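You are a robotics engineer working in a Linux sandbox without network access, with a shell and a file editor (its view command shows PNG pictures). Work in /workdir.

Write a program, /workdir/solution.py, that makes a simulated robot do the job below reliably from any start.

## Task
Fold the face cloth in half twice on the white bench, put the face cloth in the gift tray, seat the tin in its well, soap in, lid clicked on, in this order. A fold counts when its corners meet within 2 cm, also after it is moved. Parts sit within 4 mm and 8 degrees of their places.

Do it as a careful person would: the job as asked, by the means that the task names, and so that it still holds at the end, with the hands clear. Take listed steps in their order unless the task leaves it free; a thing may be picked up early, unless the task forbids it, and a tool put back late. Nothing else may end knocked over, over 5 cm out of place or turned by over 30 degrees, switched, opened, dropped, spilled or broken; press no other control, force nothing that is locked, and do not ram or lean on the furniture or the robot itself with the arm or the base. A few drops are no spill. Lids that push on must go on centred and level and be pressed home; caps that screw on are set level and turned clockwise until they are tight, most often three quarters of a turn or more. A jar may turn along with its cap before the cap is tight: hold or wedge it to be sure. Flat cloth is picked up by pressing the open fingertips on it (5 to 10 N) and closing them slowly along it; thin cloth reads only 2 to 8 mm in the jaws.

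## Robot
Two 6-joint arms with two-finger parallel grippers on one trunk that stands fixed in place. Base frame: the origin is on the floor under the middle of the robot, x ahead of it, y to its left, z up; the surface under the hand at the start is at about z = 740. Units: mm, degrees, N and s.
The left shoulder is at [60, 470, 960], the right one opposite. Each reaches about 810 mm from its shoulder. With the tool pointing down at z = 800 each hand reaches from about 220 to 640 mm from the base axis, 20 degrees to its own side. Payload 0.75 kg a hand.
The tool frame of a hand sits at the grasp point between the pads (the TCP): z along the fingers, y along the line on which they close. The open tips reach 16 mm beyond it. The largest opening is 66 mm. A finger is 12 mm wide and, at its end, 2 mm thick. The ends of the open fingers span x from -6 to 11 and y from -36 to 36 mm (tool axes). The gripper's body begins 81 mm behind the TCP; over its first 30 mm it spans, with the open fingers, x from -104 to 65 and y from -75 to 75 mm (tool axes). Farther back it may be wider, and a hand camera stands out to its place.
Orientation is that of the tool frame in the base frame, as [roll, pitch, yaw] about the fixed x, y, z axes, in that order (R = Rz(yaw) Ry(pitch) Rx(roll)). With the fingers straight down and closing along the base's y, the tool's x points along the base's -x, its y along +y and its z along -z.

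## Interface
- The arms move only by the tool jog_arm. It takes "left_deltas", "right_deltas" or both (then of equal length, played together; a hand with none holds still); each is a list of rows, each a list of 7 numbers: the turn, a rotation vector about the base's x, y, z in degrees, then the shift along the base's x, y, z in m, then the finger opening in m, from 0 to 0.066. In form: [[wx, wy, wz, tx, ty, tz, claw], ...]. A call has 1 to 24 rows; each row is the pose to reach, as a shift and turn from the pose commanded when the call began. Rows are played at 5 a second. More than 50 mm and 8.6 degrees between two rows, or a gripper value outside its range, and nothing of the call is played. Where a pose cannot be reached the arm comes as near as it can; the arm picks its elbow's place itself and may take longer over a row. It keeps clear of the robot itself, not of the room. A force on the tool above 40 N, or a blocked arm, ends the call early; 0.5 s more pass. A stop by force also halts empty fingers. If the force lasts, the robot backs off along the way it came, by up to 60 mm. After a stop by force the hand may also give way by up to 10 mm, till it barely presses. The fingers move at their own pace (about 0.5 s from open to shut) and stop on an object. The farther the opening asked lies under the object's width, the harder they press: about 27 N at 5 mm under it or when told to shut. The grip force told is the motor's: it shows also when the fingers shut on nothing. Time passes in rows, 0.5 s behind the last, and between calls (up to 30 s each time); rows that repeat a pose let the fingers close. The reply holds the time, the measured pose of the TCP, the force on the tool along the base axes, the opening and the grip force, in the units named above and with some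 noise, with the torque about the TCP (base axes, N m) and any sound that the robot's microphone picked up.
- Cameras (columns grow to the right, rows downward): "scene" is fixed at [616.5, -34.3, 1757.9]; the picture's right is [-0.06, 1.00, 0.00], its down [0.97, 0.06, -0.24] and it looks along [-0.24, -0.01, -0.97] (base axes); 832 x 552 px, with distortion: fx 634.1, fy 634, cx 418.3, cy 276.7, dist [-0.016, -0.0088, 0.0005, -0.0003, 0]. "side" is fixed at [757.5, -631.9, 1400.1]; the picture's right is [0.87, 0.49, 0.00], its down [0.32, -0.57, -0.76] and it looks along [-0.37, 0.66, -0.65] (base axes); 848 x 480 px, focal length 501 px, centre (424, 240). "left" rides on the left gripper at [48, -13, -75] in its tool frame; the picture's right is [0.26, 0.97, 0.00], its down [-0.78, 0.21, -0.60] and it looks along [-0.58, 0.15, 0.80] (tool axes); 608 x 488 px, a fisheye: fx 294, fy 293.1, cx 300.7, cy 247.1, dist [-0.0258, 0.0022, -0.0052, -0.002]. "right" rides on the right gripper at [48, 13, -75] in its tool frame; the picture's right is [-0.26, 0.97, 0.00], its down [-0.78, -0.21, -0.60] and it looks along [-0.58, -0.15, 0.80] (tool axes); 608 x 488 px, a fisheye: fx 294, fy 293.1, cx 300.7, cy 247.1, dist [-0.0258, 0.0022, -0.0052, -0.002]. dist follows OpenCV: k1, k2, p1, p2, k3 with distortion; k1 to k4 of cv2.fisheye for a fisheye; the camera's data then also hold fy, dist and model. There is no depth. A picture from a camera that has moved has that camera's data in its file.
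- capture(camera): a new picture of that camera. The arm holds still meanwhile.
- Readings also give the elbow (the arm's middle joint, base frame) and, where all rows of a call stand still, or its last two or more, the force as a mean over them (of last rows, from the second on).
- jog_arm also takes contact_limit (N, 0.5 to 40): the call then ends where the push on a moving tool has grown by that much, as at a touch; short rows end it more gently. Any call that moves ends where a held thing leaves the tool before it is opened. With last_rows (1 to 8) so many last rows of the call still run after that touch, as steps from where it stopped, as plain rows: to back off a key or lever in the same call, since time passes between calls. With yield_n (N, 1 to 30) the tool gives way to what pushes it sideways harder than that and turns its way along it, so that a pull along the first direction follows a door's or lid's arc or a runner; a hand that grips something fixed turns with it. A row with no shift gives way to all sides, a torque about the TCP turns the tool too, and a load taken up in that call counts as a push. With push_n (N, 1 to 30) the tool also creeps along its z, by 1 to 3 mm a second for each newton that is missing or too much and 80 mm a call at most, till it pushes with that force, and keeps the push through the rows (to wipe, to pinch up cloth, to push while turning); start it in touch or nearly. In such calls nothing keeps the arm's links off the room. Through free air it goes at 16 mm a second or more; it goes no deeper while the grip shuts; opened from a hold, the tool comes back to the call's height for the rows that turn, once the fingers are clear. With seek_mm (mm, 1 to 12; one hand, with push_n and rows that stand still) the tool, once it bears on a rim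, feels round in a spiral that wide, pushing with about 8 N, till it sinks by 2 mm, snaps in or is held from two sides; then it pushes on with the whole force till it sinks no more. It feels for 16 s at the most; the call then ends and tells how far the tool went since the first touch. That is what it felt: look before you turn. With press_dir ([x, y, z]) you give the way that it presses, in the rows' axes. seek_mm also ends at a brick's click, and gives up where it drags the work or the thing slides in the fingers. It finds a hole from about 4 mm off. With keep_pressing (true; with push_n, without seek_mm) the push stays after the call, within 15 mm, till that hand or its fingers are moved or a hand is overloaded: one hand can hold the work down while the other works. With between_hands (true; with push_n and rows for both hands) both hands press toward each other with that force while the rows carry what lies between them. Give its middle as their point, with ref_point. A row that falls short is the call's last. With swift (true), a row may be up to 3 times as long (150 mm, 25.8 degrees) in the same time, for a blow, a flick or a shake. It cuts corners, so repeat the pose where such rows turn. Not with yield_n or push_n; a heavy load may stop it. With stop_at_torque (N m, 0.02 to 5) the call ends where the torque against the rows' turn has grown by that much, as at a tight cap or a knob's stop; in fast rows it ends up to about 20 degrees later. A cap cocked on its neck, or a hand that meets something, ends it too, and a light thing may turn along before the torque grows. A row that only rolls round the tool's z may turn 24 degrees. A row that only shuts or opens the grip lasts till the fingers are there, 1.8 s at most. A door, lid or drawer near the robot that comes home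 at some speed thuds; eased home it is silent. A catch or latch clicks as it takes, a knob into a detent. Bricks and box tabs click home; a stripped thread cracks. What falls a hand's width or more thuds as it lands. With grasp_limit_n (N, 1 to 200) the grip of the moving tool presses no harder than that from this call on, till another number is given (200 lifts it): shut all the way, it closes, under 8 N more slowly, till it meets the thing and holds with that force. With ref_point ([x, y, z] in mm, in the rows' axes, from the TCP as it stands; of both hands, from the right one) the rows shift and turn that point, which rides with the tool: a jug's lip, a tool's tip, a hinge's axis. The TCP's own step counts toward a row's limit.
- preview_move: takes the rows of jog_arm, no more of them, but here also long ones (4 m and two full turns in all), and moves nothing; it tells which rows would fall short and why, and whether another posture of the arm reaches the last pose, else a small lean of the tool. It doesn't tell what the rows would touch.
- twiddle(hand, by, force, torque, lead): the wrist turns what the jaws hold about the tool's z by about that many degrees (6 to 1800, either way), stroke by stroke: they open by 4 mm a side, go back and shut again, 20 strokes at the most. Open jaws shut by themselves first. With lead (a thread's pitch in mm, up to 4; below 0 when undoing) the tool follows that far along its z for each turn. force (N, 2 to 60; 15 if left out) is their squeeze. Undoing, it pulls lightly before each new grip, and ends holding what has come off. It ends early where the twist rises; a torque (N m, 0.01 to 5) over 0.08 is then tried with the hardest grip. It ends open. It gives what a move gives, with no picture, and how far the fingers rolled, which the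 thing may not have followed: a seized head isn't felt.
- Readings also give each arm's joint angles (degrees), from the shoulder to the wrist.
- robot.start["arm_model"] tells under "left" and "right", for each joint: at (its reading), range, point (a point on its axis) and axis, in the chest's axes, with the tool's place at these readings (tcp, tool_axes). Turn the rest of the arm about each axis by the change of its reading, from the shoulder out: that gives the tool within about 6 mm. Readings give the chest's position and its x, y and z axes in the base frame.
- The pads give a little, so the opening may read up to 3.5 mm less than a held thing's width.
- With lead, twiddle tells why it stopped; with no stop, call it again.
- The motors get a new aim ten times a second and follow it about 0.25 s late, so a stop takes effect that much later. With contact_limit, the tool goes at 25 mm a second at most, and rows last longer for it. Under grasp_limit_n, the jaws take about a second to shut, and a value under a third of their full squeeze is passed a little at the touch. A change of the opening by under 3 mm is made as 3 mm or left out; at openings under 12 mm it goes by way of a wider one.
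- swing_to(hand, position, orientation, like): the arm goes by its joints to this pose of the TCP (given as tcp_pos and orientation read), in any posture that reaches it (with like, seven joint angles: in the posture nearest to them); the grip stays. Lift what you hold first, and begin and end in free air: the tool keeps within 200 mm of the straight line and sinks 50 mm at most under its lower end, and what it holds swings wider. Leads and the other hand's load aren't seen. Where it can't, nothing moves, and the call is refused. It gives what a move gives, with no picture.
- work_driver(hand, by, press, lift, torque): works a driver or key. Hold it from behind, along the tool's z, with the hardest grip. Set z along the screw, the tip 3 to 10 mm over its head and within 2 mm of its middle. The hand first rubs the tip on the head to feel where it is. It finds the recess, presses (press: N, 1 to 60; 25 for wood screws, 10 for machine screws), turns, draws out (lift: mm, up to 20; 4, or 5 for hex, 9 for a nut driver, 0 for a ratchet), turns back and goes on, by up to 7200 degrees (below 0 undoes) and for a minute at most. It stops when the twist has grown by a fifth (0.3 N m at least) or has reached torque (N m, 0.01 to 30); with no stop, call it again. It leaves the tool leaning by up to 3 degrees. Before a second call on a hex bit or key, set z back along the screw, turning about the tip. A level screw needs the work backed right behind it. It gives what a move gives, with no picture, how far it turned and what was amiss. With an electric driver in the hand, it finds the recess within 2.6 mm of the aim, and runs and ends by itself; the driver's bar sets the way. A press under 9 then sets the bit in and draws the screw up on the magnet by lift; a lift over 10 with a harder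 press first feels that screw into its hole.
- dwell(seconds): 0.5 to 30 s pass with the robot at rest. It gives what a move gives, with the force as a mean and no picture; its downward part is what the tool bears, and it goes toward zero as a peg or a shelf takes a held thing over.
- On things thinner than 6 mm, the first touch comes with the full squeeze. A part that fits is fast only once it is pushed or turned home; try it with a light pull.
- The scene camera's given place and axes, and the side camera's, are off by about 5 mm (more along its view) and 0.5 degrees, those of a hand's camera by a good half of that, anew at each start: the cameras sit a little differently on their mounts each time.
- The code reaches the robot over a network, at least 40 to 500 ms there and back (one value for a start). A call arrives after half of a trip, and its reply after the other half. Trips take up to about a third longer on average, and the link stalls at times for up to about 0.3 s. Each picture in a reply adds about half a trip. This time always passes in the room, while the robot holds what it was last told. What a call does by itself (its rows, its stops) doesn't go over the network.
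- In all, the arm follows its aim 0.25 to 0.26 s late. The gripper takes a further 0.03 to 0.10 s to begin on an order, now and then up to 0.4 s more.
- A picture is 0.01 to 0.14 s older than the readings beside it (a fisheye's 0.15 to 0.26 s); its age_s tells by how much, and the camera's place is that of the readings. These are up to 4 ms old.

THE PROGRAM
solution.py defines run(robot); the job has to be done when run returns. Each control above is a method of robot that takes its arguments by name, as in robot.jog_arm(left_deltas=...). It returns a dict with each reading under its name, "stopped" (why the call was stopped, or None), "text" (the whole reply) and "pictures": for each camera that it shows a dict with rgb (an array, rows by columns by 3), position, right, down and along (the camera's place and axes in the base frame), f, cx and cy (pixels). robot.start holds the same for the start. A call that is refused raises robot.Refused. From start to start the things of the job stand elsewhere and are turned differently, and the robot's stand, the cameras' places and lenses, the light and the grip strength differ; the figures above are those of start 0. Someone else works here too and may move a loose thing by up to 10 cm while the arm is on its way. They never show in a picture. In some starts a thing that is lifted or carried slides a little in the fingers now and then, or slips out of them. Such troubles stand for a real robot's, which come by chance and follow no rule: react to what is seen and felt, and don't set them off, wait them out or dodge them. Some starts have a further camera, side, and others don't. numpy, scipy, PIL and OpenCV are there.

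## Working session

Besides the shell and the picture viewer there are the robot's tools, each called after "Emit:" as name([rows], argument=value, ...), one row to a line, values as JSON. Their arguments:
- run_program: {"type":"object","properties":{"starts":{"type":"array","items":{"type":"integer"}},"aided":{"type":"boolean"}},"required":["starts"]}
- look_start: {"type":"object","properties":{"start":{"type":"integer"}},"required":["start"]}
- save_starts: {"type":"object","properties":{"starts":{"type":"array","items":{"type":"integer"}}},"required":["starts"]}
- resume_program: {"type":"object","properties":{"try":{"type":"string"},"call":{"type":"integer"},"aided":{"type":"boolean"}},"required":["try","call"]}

Start 0 reads:
time: 0.0
left_tcp_pos: [331.5, 254.8, 1049.0]
left_orientation: [179.3, -1.0, 179.9]
left_force: [0.8, -0.3, 0.0]
left_ft_torque: [-0.01, 0.0, 0.02]
left_grip_width: 66.0
left_finger_force: 0.0
left_joint angles: [38.4, -1.6, 0.0, 94.1, 0.1, 88.8, 38.2]
left_elbow: [100.2, 438.1, 1262.0]
right_tcp_pos: [276.6, -82.6, 1071.0]
right_orientation: [-178.9, -0.6, -179.7]
right_force: [0.6, 1.2, 0.2]
right_ft_torque: [-0.02, 0.01, -0.03]
right_grip_width: 66.0
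right_finger_force: 0.0
right_joint angles: [60.8, 18.6, 0.0, 62.7, 0.1, 100.0, 60.4]
right_elbow: [134.1, -337.2, 1225.0]
chest position: [0.1, -0.0, 960.0]
chest axes: [[1.0, 0.0, 0.0], [0.0, 1.0, 0.0], [0.0, 0.0, 1.0]]
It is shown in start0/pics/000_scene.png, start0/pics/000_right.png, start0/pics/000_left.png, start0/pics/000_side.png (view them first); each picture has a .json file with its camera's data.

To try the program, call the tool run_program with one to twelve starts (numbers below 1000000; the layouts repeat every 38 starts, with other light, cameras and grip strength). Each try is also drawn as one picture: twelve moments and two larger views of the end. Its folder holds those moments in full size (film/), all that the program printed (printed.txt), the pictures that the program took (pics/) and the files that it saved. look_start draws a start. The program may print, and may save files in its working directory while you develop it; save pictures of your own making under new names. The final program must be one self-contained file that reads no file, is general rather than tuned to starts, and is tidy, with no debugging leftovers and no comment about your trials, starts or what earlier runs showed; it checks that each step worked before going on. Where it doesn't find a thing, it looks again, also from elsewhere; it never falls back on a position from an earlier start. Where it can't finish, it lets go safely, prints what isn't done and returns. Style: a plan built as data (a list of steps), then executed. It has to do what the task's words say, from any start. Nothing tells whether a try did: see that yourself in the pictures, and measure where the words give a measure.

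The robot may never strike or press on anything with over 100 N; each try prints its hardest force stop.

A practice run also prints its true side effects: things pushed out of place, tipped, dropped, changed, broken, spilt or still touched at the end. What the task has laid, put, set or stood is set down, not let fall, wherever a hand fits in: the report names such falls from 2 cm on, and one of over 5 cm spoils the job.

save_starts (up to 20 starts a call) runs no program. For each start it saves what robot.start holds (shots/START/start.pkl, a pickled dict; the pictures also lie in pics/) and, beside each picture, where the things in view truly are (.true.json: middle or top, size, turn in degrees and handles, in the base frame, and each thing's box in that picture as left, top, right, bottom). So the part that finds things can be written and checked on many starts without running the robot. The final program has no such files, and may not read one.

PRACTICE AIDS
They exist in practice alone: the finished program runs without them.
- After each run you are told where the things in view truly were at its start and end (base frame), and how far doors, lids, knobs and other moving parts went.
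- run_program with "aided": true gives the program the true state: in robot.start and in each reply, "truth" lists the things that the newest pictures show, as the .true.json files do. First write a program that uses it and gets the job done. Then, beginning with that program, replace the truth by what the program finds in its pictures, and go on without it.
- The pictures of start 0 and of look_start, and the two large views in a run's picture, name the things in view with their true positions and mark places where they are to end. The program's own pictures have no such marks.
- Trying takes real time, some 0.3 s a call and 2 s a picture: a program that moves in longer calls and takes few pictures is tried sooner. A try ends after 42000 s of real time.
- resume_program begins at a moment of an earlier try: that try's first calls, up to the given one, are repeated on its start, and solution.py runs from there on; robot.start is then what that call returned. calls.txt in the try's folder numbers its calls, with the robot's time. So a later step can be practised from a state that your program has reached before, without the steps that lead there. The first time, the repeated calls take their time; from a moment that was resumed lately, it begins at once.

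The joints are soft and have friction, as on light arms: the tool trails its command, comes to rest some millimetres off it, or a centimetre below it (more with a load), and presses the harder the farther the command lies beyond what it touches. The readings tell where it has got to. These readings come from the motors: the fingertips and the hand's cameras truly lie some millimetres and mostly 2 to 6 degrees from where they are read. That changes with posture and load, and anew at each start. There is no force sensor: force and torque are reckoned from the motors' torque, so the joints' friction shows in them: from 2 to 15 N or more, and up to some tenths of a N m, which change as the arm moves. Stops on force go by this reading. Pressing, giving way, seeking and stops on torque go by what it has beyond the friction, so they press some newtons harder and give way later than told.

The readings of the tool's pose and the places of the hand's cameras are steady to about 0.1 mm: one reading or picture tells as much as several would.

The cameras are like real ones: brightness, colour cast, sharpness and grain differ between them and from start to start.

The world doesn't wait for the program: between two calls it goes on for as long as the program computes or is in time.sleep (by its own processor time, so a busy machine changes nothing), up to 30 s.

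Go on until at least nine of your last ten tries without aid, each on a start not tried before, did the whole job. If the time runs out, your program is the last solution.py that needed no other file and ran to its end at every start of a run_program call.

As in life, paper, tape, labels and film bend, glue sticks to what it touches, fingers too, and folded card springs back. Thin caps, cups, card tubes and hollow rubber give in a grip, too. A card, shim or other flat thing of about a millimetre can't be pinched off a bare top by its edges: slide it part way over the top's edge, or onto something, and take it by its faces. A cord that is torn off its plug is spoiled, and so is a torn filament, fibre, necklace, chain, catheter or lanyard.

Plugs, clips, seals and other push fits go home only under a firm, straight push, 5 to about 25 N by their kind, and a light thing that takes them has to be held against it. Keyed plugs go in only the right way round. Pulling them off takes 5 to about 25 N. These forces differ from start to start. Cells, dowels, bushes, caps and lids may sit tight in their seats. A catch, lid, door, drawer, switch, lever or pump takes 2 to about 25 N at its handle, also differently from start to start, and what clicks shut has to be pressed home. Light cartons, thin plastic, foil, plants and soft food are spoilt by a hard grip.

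```bash
cd /workdir; ls -laR . | head -50; nproc; free -g; python3 -V; cat start0/pics/*.json
```

```text
.:
total 16
drwxr-xr-x  4 agent agent 4096 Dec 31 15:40 .
drwxr-xr-x 22 root  root  4096 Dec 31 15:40 ..
drwxr-xr-x  2 agent agent 4096 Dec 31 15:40 pics
drwxr-xr-x  3 agent agent 4096 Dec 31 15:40 start0

./pics:
total 8
drwxr-xr-x 2 agent agent 4096 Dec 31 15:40 .
drwxr-xr-x 4 agent agent 4096 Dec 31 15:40 ..

./start0:
total 12
drwxr-xr-x 3 agent agent 4096 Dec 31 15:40 .
drwxr-xr-x 4 agent agent 4096 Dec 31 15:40 ..
drwxr-xr-x 2 agent agent 4096 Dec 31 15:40 pics

./start0/pics:
total 1780
drwxr-xr-x 2 agent agent   4096 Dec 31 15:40 .
drwxr-xr-x 3 agent agent   4096 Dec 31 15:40 ..
-rw-r--r-- 1 agent agent    272 Jan  1  1970 000_left.json
-rw-r--r-- 1 agent agent 344744 Jan  1  1970 000_left.png
-rw-r--r-- 1 agent agent    273 Jan  1  1970 000_right.json
-rw-r--r-- 1 agent agent 338967 Jan  1  1970 000_right.png
-rw-r--r-- 1 agent agent    274 Jan  1  1970 000_scene.json
-rw-r--r-- 1 agent agent 545060 Jan  1  1970 000_scene.png
-rw-r--r-- 1 agent agent    196 Jan  1  1970 000_side.json
-rw-r--r-- 1 agent agent 559450 Jan  1  1970 000_side.png
2
               total        used        free      shared  buff/cache   available
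Mem:               3           0           3           0           0           3
Swap:              0           0           0
Python 3.13.15
{"position": [285.0, 241.1, 1123.8], "right": [-0.2547, 0.9669, 0.0169], "down": [0.7866, 0.197, 0.5852], "along": [0.5625, 0.1623, -0.8107], "f": 294.0, "cx": 300.7, "cy": 247.1, "fy": 293.1, "dist": [-0.0258, 0.0022, -0.0052, -0.002], "model": "fisheye", "age_s": 0.225}{"position": [229.4, -67.4, 1146.5], "right": [0.2496, 0.9682, -0.0199], "down": [0.7839, -0.19, 0.5912], "along": [0.5685, -0.1631, -0.8063], "f": 294.0, "cx": 300.7, "cy": 247.1, "fy": 293.1, "dist": [-0.0258, 0.0022, -0.0052, -0.002], "model": "fisheye", "age_s": 0.194}{"position": [616.5, -34.3, 1757.9], "right": [-0.0601, 0.9982, 0.0], "down": [0.9698, 0.0584, -0.237], "along": [-0.2365, -0.0143, -0.9715], "f": 634.1, "cx": 418.3, "cy": 276.7, "fy": 634.0, "dist": [-0.016, -0.0088, 0.0005, -0.0003, 0], "model": "radial", "age_s": 0.046}{"position": [757.5, -631.9, 1400.1], "right": [0.8706, 0.4919, 0.0], "down": [0.3205, -0.5673, -0.7586], "along": [-0.3732, 0.6605, -0.6515], "f": 501.2, "cx": 424.0, "cy": 240.0, "age_s": 0.093}
```

View /workdir/start0/pics/000_scene.png

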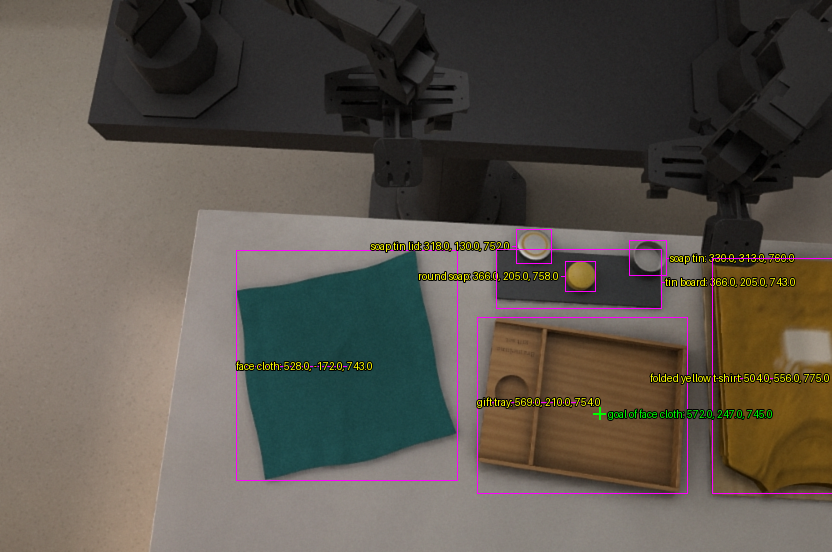

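View /workdir/start0/pics/000_right.png

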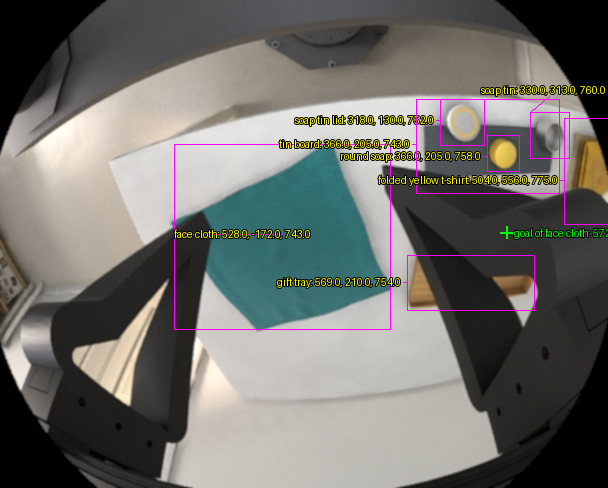

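View /workdir/start0/pics/000_left.png

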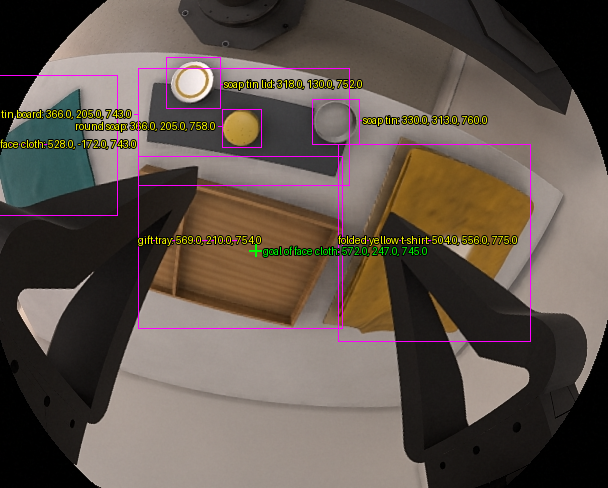

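View /workdir/start0/pics/000_side.png

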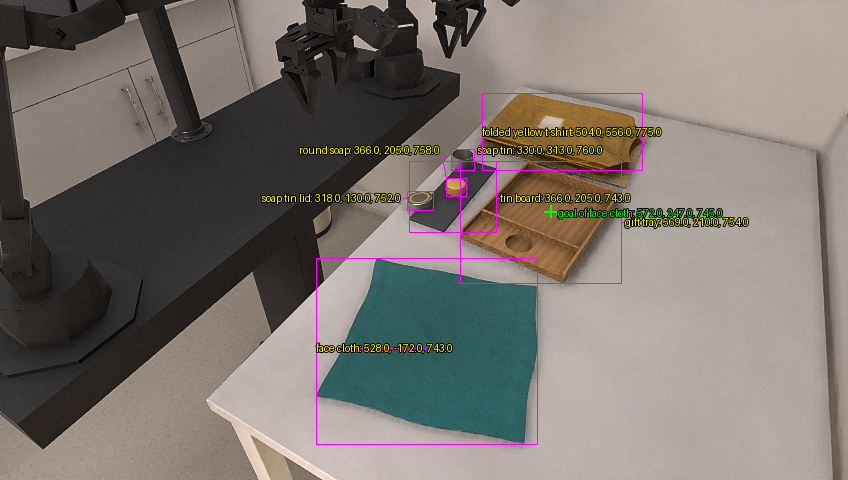

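Emit:
save_starts(starts=[0,1,2,3,4,5,6,7,8,9,10,11,12,13,14,15,16,17,18,19])

```text
shots/0: start.pkl, pics/000_scene.true.json, pics/000_right.true.json, pics/000_left.true.json, pics/000_side.true.json
shots/1: start.pkl, pics/000_scene.true.json, pics/000_right.true.json, pics/000_left.true.json, pics/000_side.true.json
shots/2: start.pkl, pics/000_scene.true.json, pics/000_right.true.json, pics/000_left.true.json, pics/000_side.true.json
shots/3: start.pkl, pics/000_scene.true.json, pics/000_right.true.json, pics/000_left.true.json, pics/000_side.true.json
shots/4: start.pkl, pics/000_scene.true.json, pics/000_right.true.json, pics/000_left.true.json, pics/000_side.true.json
shots/5: start.pkl, pics/000_scene.true.json, pics/000_right.true.json, pics/000_left.true.json, pics/000_side.true.json
shots/6: start.pkl, pics/000_scene.true.json, pics/000_right.true.json, pics/000_left.true.json, pics/000_side.true.json
shots/7: start.pkl, pics/000_scene.true.json, pics/000_right.true.json, pics/000_left.true.json, pics/000_side.true.json
shots/8: start.pkl, pics/000_scene.true.json, pics/000_right.true.json, pics/000_left.true.json, pics/000_side.true.json
shots/9: start.pkl, pics/000_scene.true.json, pics/000_right.true.json, pics/000_left.true.json, pics/000_side.true.json
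shots/10: start.pkl, pics/000_scene.true.json, pics/000_right.true.json, pics/000_left.true.json, pics/000_side.true.json
shots/11: start.pkl, pics/000_scene.true.json, pics/000_right.true.json, pics/000_left.true.json, pics/000_side.true.json
shots/12: start.pkl, pics/000_scene.true.json, pics/000_right.true.json, pics/000_left.true.json, pics/000_side.true.json
shots/13: start.pkl, pics/000_scene.true.json, pics/000_right.true.json, pics/000_left.true.json, pics/000_side.true.json
shots/14: start.pkl, pics/000_scene.true.json, pics/000_right.true.json, pics/000_left.true.json, pics/000_side.true.json
shots/15: start.pkl, pics/000_scene.true.json, pics/000_right.true.json, pics/000_left.true.json, pics/000_side.true.json
shots/16: start.pkl, pics/000_scene.true.json, pics/000_right.true.json, pics/000_left.true.json, pics/000_side.true.json
shots/17: start.pkl, pics/000_scene.true.json, pics/000_right.true.json, pics/000_left.true.json, pics/000_side.true.json
shots/18: start.pkl, pics/000_scene.true.json, pics/000_right.true.json, pics/000_left.true.json, pics/000_side.true.json
shots/19: start.pkl, pics/000_scene.true.json, pics/000_right.true.json, pics/000_left.true.json, pics/000_side.true.json
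```

```bash
cd /workdir; ls -la shots/0 shots/0/pics; cat shots/0/pics/000_scene.true.json; echo; python3 -c "
import pickle,pprint
s=pickle.load(open('shots/0/start.pkl','rb'))
for k,v in s.items():
    if k=='pictures':
        for c,p in v.items(): print(c,{kk:(vv if kk!='rgb' else vv.shape) for kk,vv in p.items()})
    else: print(k,v)
"; pip list 2>/dev/null
```

```text
shots/0:
total 4296
drwxr-xr-x  3 agent agent    4096 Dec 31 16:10 .
drwxr-xr-x 22 agent agent    4096 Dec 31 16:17 ..
drwxr-xr-x  2 agent agent    4096 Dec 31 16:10 pics
-rw-r--r--  1 agent agent 4384456 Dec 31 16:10 start.pkl

shots/0/pics:
total 1836
drwxr-xr-x 2 agent agent   4096 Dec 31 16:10 .
drwxr-xr-x 3 agent agent   4096 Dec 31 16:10 ..
-rw-r--r-- 1 agent agent    272 Jan  1  1970 000_left.json
-rw-r--r-- 1 agent agent 351681 Jan  1  1970 000_left.png
-rw-r--r-- 1 agent agent   1574 Jan  1  1970 000_left.true.json
-rw-r--r-- 1 agent agent    273 Jan  1  1970 000_right.json
-rw-r--r-- 1 agent agent 337222 Jan  1  1970 000_right.png
-rw-r--r-- 1 agent agent   1576 Jan  1  1970 000_right.true.json
-rw-r--r-- 1 agent agent    274 Jan  1  1970 000_scene.json
-rw-r--r-- 1 agent agent 567137 Jan  1  1970 000_scene.png
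-rw-r--r-- 1 agent agent   1578 Jan  1  1970 000_scene.true.json
-rw-r--r-- 1 agent agent    196 Jan  1  1970 000_side.json
-rw-r--r-- 1 agent agent 575211 Jan  1  1970 000_side.png
-rw-r--r-- 1 agent agent   1577 Jan  1  1970 000_side.true.json
{"time_s": 0.0, "things": [{"name": "face cloth", "centre": [528.0, -172.0, 743.0], "corners": [[333.0, -66.0, 743.0], [420.0, -355.0, 743.0], [712.0, -274.0, 743.0], [626.0, 15.0, 743.0]], "top_z": 745.0, "own_corners": [[333.0, -66.0, 743.0], [420.0, -355.0, 743.0], [712.0, -274.0, 743.0], [626.0, 15.0, 743.0]], "lies_open": 1.0, "box": [236, 250, 457, 480]}, {"name": "white bench", "top": [680.0, 190.0, 740.0], "size": [1250.0, 790.0], "yaw": -90.0}, {"name": "gift tray", "top": [572.0, 247.0, 745.0], "size": [215.0, 210.0], "yaw": -95.0}, {"name": "gift tray", "centre": [569.0, 210.0, 754.0], "size": [302.0, 222.0, 28.0], "yaw": -95.0, "tilt": 0, "foot_top_z": [740.0, 768.0], "box": [477, 317, 687, 493]}, {"name": "soap tin", "centre": [330.0, 313.0, 760.0], "size": [52.0, 52.0, 28.0], "yaw": -129.0, "tilt": 0, "foot_top_z": [746.0, 774.0], "box": [629, 240, 666, 275]}, {"name": "round soap", "centre": [366.0, 205.0, 758.0], "size": [44.0, 44.0, 24.0], "yaw": 90.0, "tilt": 0, "foot_top_z": [746.0, 770.0], "box": [565, 261, 595, 291]}, {"name": "soap tin lid", "centre": [318.0, 130.0, 752.0], "size": [58.0, 56.0, 13.0], "yaw": -172.0, "tilt": 10, "foot_top_z": [739.0, 764.0], "box": [516, 229, 551, 263]}, {"name": "tin board", "centre": [366.0, 205.0, 743.0], "size": [270.0, 85.0, 6.0], "yaw": -90.0, "tilt": 0, "foot_top_z": [740.0, 746.0], "box": [496, 249, 661, 308]}, {"name": "folded yellow t-shirt", "centre": [504.0, 556.0, 775.0], "size": [286.0, 372.0, 20.0], "yaw": -89.0, "tilt": 0, "foot_top_z": [766.0, 785.0], "box":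 [712, 258, 839, 493]}]}
stopped None
text time: 0.0
left_tcp_pos: [331.5, 254.8, 1049.0]
left_orientation: [179.3, -1.0, 179.9]
left_force: [0.8, -0.3, 0.0]
left_ft_torque: [-0.01, 0.0, 0.02]
left_grip_width: 66.0
left_finger_force: 0.0
left_joint angles: [38.4, -1.6, 0.0, 94.1, 0.1, 88.8, 38.2]
left_elbow: [100.2, 438.1, 1262.0]
right_tcp_pos: [276.6, -82.6, 1071.0]
right_orientation: [-178.9, -0.6, -179.7]
right_force: [0.6, 1.2, 0.2]
right_ft_torque: [-0.02, 0.01, -0.03]
right_grip_width: 66.0
right_finger_force: 0.0
right_joint angles: [60.8, 18.6, 0.0, 62.7, 0.1, 100.0, 60.4]
right_elbow: [134.1, -337.2, 1225.0]
chest position: [0.1, -0.0, 960.0]
chest axes: [[1.0, 0.0, 0.0], [0.0, 1.0, 0.0], [0.0, 0.0, 1.0]]
time 0.0
left_tcp_pos [331.5, 254.8, 1049.0]
left_orientation [179.3, -1.0, 179.9]
left_force [0.8, -0.3, 0.0]
left_ft_torque [-0.01, 0.0, 0.02]
left_grip_width 66.0
left_finger_force 0.0
left_joint angles [38.4, -1.6, 0.0, 94.1, 0.1, 88.8, 38.2]
left_elbow [100.2, 438.1, 1262.0]
right_tcp_pos [276.6, -82.6, 1071.0]
right_orientation [-178.9, -0.6, -179.7]
right_force [0.6, 1.2, 0.2]
right_ft_torque [-0.02, 0.01, -0.03]
right_grip_width 66.0
right_finger_force 0.0
right_joint angles [60.8, 18.6, 0.0, 62.7, 0.1, 100.0, 60.4]
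right_elbow [134.1, -337.2, 1225.0]
chest position [0.1, -0.0, 960.0]
chest axes [[1.0, 0.0, 0.0], [0.0, 1.0, 0.0], [0.0, 0.0, 1.0]]
scene {'position': array([ 616.5,  -34.3, 1757.9]), 'right': array([-0.0601,  0.9982,  0.    ]), 'down': array([ 0.9698,  0.0584, -0.237 ]), 'along': array([-0.2365, -0.0143, -0.9715]), 'f': 634.1, 'cx': 418.3, 'cy': 276.7, 'fy': 634.0, 'dist': array([-0.016 , -0.0088,  0.0005, -0.0003,  0.    ]), 'model': 'radial', 'age_s': 0.046, 'rgb': (552, 832, 3)}
right {'position': array([ 229.4,  -67.4, 1146.5]), 'right': array([ 0.2496,  0.9682, -0.0199]), 'down': array([ 0.7839, -0.19  ,  0.5912]), 'along': array([ 0.5685, -0.1631, -0.8063]), 'f': 294.0, 'cx': 300.7, 'cy': 247.1, 'fy': 293.1, 'dist': array([-0.0258,  0.0022, -0.0052, -0.002 ]), 'model': 'fisheye', 'age_s': 0.194, 'rgb': (488, 608, 3)}
left {'position': array([ 285. ,  241.1, 1123.8]), 'right': array([-0.2547,  0.9669,  0.0169]), 'down': array([0.7866, 0.197 , 0.5852]), 'along': array([ 0.5625,  0.1623, -0.8107]), 'f': 294.0, 'cx': 300.7, 'cy': 247.1, 'fy': 293.1, 'dist': array([-0.0258,  0.0022, -0.0052, -0.002 ]), 'model': 'fisheye', 'age_s': 0.225, 'rgb': (488, 608, 3)}
side {'position': array([ 757.5, -631.9, 1400.1]), 'right': array([0.8706, 0.4919, 0.    ]), 'down': array([ 0.3205, -0.5673, -0.7586]), 'along': array([-0.3732,  0.6605, -0.6515]), 'f': 501.2, 'cx': 424.0, 'cy': 240.0, 'age_s': 0.093, 'rgb': (480, 848, 3)}
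arm_model {'left': {'at': [38.36, -1.65, 0.0, 94.11, 0.13, 88.76, 38.18], 'range': [[-175.0, 175.0], [-104.0, 70.0], [0.0, 0.0], [2.0, 178.0], [-175.0, 175.0], [-105.0, 126.0], [-175.0, 175.0]], 'point': [[60.0, 470.0, -48.0], [60.0, 470.0, 0.0], [60.0, 470.0, 0.0], [99.9, 438.4, 301.6], [256.6, 314.4, 293.0], [334.9, 252.4, 288.7], [333.1, 253.6, 184.0]], 'axis': [[0.0, 0.0, -1.0], [0.6206, 0.7841, 0.0], [0.0, 0.0, 0.0], [0.6206, 0.7841, 0.0], [-0.7834, 0.62, 0.0429], [0.6205, 0.7842, -0.0022], [0.0181, -0.0114, 0.9998]], 'slides': [False, False, False, False, False, False, False], 'tcp': [331.4, 254.7, 89.0], 'tool_axes': [[-0.9998, 0.0022, 0.0173], [0.0024, 0.9999, 0.0114], [-0.0173, 0.0114, -0.9998]]}, 'right': {'at': [60.78, 18.56, 0.0, 62.74, 0.07, 99.98, 60.43], 'range': [[-175.0, 175.0], [-104.0, 70.0], [0.0, 0.0], [2.0, 178.0], [-175.0, 175.0], [-105.0, 126.0], [-175.0, 175.0]], 'point': [[60.0, -470.0, -48.1], [60.0, -470.0, 0.0], [60.0, -470.0, 0.0], [134.2, -337.4, 265.4], [230.7, -164.8, 295.7], [278.9, -78.6, 310.8], [277.7, -80.6, 206.1]], 'axis': [[0.0, 0.0, 1.0], [-0.8728, 0.4881, 0.0], [0.0, 0.0, 0.0], [-0.8728, 0.4881, 0.0], [0.4825, 0.8627, 0.1512], [-0.8728, 0.488, 0.0012], [-0.012, -0.0191, -0.9997]], 'slides': [False, False, False, False, False, False, False], 'tcp': [276.6, -82.4, 111.1], 'tool_axes': [[-0.9999, -0.0054, 0.0113], [-0.0056, 0.9998, -0.019], [-0.0112, -0.0191, -0.9998]]}}
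```

Emit:
save_starts(starts=[20,21,22,23,24,25,26,27,28,29,30,31,32,33,34,35,36,37])

```text
shots/20: start.pkl, pics/000_scene.true.json, pics/000_right.true.json, pics/000_left.true.json, pics/000_side.true.json
shots/21: start.pkl, pics/000_scene.true.json, pics/000_right.true.json, pics/000_left.true.json, pics/000_side.true.json
shots/22: start.pkl, pics/000_scene.true.json, pics/000_right.true.json, pics/000_left.true.json, pics/000_side.true.json
shots/23: start.pkl, pics/000_scene.true.json, pics/000_right.true.json, pics/000_left.true.json, pics/000_side.true.json
shots/24: start.pkl, pics/000_scene.true.json, pics/000_right.true.json, pics/000_left.true.json, pics/000_side.true.json
shots/25: start.pkl, pics/000_scene.true.json, pics/000_right.true.json, pics/000_left.true.json, pics/000_side.true.json
shots/26: start.pkl, pics/000_scene.true.json, pics/000_right.true.json, pics/000_left.true.json, pics/000_side.true.json
shots/27: start.pkl, pics/000_scene.true.json, pics/000_right.true.json, pics/000_left.true.json, pics/000_side.true.json
shots/28: start.pkl, pics/000_scene.true.json, pics/000_right.true.json, pics/000_left.true.json, pics/000_side.true.json
shots/29: start.pkl, pics/000_scene.true.json, pics/000_right.true.json, pics/000_left.true.json, pics/000_side.true.json
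shots/30: start.pkl, pics/000_scene.true.json, pics/000_right.true.json, pics/000_left.true.json, pics/000_side.true.json
shots/31: start.pkl, pics/000_scene.true.json, pics/000_right.true.json, pics/000_left.true.json, pics/000_side.true.json
shots/32: start.pkl, pics/000_scene.true.json, pics/000_right.true.json, pics/000_left.true.json, pics/000_side.true.json
shots/33: start.pkl, pics/000_scene.true.json, pics/000_right.true.json, pics/000_left.true.json, pics/000_side.true.json
shots/34: start.pkl, pics/000_scene.true.json, pics/000_right.true.json, pics/000_left.true.json, pics/000_side.true.json
shots/35: start.pkl, pics/000_scene.true.json, pics/000_right.true.json, pics/000_left.true.json, pics/000_side.true.json
shots/36: start.pkl, pics/000_scene.true.json, pics/000_right.true.json, pics/000_left.true.json, pics/000_side.true.json
shots/37: start.pkl, pics/000_scene.true.json, pics/000_right.true.json, pics/000_left.true.json, pics/000_side.true.json
```

```bash
cd /workdir; mkdir -p dev/img; cat > dev/sheet.py <<'E'
import pickle,json,cv2,numpy as np
for a in range(0,38,12):
    ims=[]
    for i in range(a,min(a+12,38)):
        s=pickle.load(open(f'shots/{i}/start.pkl','rb'))
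        im=cv2.resize(s['pictures']['scene']['rgb'][:,:,::-1],(624,414),interpolation=cv2.INTER_AREA).copy()
        cv2.putText(im,str(i),(5,25),0,0.9,(0,0,255),2)
        ims.append(im)
    while len(ims)%3: ims.append(ims[0]*0)
    cv2.imwrite(f'dev/img/sheet{a}.png',np.vstack([np.hstack(ims[k:k+3]) for k in range(0,len(ims),3)]))
for i in range(38):
    s=pickle.load(open(f'shots/{i}/start.pkl','rb'))
    t=json.load(open(f'shots/{i}/pics/000_scene.true.json'))
    print(i,list(s['pictures']),s['pictures']['scene']['position'],s['chest position'],s['left_tcp_pos'],s['right_tcp_pos'])
    for th in t['things']:
        print('    ',th['name'],th.get('centre',th.get('top')),th.get('size'),th.get('yaw'),th.get('tilt',''),th.get('corners',''))
E
python3 dev/sheet.py > dev/layouts.txt; head -60 dev/layouts.txt
```

```text
0 ['scene', 'right', 'left', 'side'] [ 616.5  -34.3 1757.9] [0.1, -0.0, 960.0] [331.5, 254.8, 1049.0] [276.6, -82.6, 1071.0]
     face cloth [528.0, -172.0, 743.0] None None  [[333.0, -66.0, 743.0], [420.0, -355.0, 743.0], [712.0, -274.0, 743.0], [626.0, 15.0, 743.0]]
     white bench [680.0, 190.0, 740.0] [1250.0, 790.0] -90.0  
     gift tray [572.0, 247.0, 745.0] [215.0, 210.0] -95.0  
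     gift tray [569.0, 210.0, 754.0] [302.0, 222.0, 28.0] -95.0 0 
     soap tin [330.0, 313.0, 760.0] [52.0, 52.0, 28.0] -129.0 0 
     round soap [366.0, 205.0, 758.0] [44.0, 44.0, 24.0] 90.0 0 
     soap tin lid [318.0, 130.0, 752.0] [58.0, 56.0, 13.0] -172.0 10 
     tin board [366.0, 205.0, 743.0] [270.0, 85.0, 6.0] -90.0 0 
     folded yellow t-shirt [504.0, 556.0, 775.0] [286.0, 372.0, 20.0] -89.0 0 
1 ['scene', 'right', 'left', 'side'] [ 617.5    8.4 1752.8] [-0.1, 0.0, 959.9] [324.4, 140.9, 1022.3] [276.8, -82.5, 1065.2]
     face cloth [504.0, -229.0, 743.0] None None  [[309.0, -124.0, 743.0], [396.0, -413.0, 743.0], [689.0, -330.0, 743.0], [601.0, -41.0, 743.0]]
     white bench [630.0, 140.0, 740.0] [1250.0, 790.0] -90.0  
     gift tray [532.0, 207.0, 745.0] [215.0, 210.0] -90.0  
     gift tray [532.0, 169.0, 754.0] [302.0, 222.0, 28.0] -90.0 0 
     soap tin [289.0, 269.0, 760.0] [52.0, 52.0, 28.0] 101.0 0 
     round soap [316.0, 155.0, 758.0] [44.0, 44.0, 24.0] 90.0 0 
     soap tin lid [293.0, 33.0, 752.0] [58.0, 56.0, 13.0] 10.0 11 
     tin board [316.0, 155.0, 743.0] [270.0, 85.0, 6.0] -90.0 0 
2 ['scene', 'right', 'left', 'side'] [ 626.    92.4 1762.9] [-0.0, -0.1, 959.9] [319.2, 361.1, 1006.6] [286.8, -19.4, 1047.4]
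     face cloth [535.0, -55.0, 743.0] None None  [[354.0, 73.0, 743.0], [406.0, -224.0, 743.0], [706.0, -178.0, 743.0], [654.0, 119.0, 743.0]]
     white bench [680.0, 290.0, 740.0] [1250.0, 790.0] -90.0  
     gift tray [560.0, 337.0, 745.0] [215.0, 210.0] -95.0  
     gift tray [557.0, 300.0, 754.0] [302.0, 222.0, 28.0] -95.0 0 
     soap tin [366.0, 395.0, 760.0] [52.0, 52.0, 28.0] 90.0 0 
     round soap [366.0, 305.0, 758.0] [44.0, 44.0, 24.0] 90.0 0 
     soap tin lid [340.0, 192.0, 752.0] [58.0, 56.0, 13.0] 126.0 0 
     tin board [366.0, 305.0, 743.0] [270.0, 85.0, 6.0] -90.0 0 
     folded yellow t-shirt [503.0, 656.0, 775.0] [286.0, 372.0, 20.0] -89.0 0 
     folded yellow t-shirt [520.0, 661.0, 755.0] [286.0, 372.0, 20.0] -91.0 0 
     shirt board [510.0, 660.0, 743.0] [300.0, 370.0, 6.0] -90.0 0 
3 ['scene', 'right', 'left', 'side'] [ 210.5  185.8 1746.8] [-0.1, 0.1, 960.0] [389.9, 258.5, 989.3] [344.3, -73.6, 1021.7]
     face cloth [547.0, -192.0, 743.0] None None  [[358.0, -76.0, 743.0], [430.0, -370.0, 743.0], [726.0, -303.0, 743.0], [654.0, -10.0, 743.0]]
     white bench [680.0, 190.0, 740.0] [1250.0, 790.0] -90.0  
     gift tray [585.0, 233.0, 745.0] [215.0, 210.0] -105.0  
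     gift tray [575.0, 197.0, 754.0] [302.0, 222.0, 28.0] -105.0 0 
     soap tin [311.0, 336.0, 758.0] [52.0, 52.0, 28.0] 29.0 10 
     round soap [366.0, 205.0, 758.0] [44.0, 44.0, 24.0] 90.0 0 
     soap tin lid [332.0, 109.0, 752.0] [58.0, 56.0, 13.0] -157.0 0 
     tin board [366.0, 205.0, 743.0] [270.0, 85.0, 6.0] -90.0 0 
     folded yellow t-shirt [503.0, 556.0, 775.0] [286.0, 372.0, 20.0] -89.0 0 
     folded yellow t-shirt [520.0, 561.0, 755.0] [286.0, 372.0, 20.0] -91.0 0 
     shirt board [510.0, 560.0, 743.0] [300.0, 370.0, 6.0] -90.0 0 
4 ['scene', 'right', 'left', 'side'] [ 680.2   14.3 1748.4] [0.0, 0.2, 960.0] [353.3, 364.9, 980.7] [286.4, 3.8, 948.4]
     face cloth [502.0, -126.0, 743.0] None None  [[343.0, 29.0, 743.0], [348.0, -273.0, 743.0], [652.0, -274.0, 743.0], [647.0, 28.0, 743.0]]
     white bench [680.0, 290.0, 740.0] [1250.0, 790.0] -90.0  
     gift tray [564.0, 348.0, 745.0] [215.0, 210.0] -90.0  
     gift tray [564.0, 311.0, 754.0] [302.0, 222.0, 28.0] -90.0 0 
     soap tin [352.0, 421.0, 760.0] [52.0, 52.0, 28.0] 68.0 0 
     round soap [366.0, 305.0, 758.0] [44.0, 44.0, 24.0] 90.0 0 
     soap tin lid [331.0, 190.0, 752.0] [58.0, 56.0, 13.0] 15.0 11 
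     tin board [366.0, 305.0, 743.0] [270.0, 85.0, 6.0] -90.0 0 
     folded yellow t-shirt [503.0, 656.0, 775.0] [286.0, 372.0, 20.0] -89.0 0 
     folded yellow t-shirt [520.0, 661.0, 755.0] [286.0, 372.0, 20.0] -91.0 0 
     shirt board [510.0, 660.0, 743.0] [300.0, 370.0, 6.0] -90.0 0 
5 ['scene', 'right', 'left', 'side'] [ 645.7  205.1 1747.7] [-0.1, 0.0, 959.9] [375.3, 355.9, 1066.3] [346.6, -59.0, 1024.4]
     face cloth [569.0, -114.0, 743.0] None None  [[411.0, 41.0, 743.0], [414.0, -261.0, 743.0], [718.0, -263.0, 743.0], [714.0, 39.0, 743.0]]
     white bench [730.0, 290.0, 740.0] [1250.0, 790.0] -90.0  
     gift tray [622.0, 327.0, 745.0] [215.0, 210.0] -88.0  
     gift tray [623.0, 290.0, 754.0] [302.0, 222.0, 28.0] -88.0 0 
```

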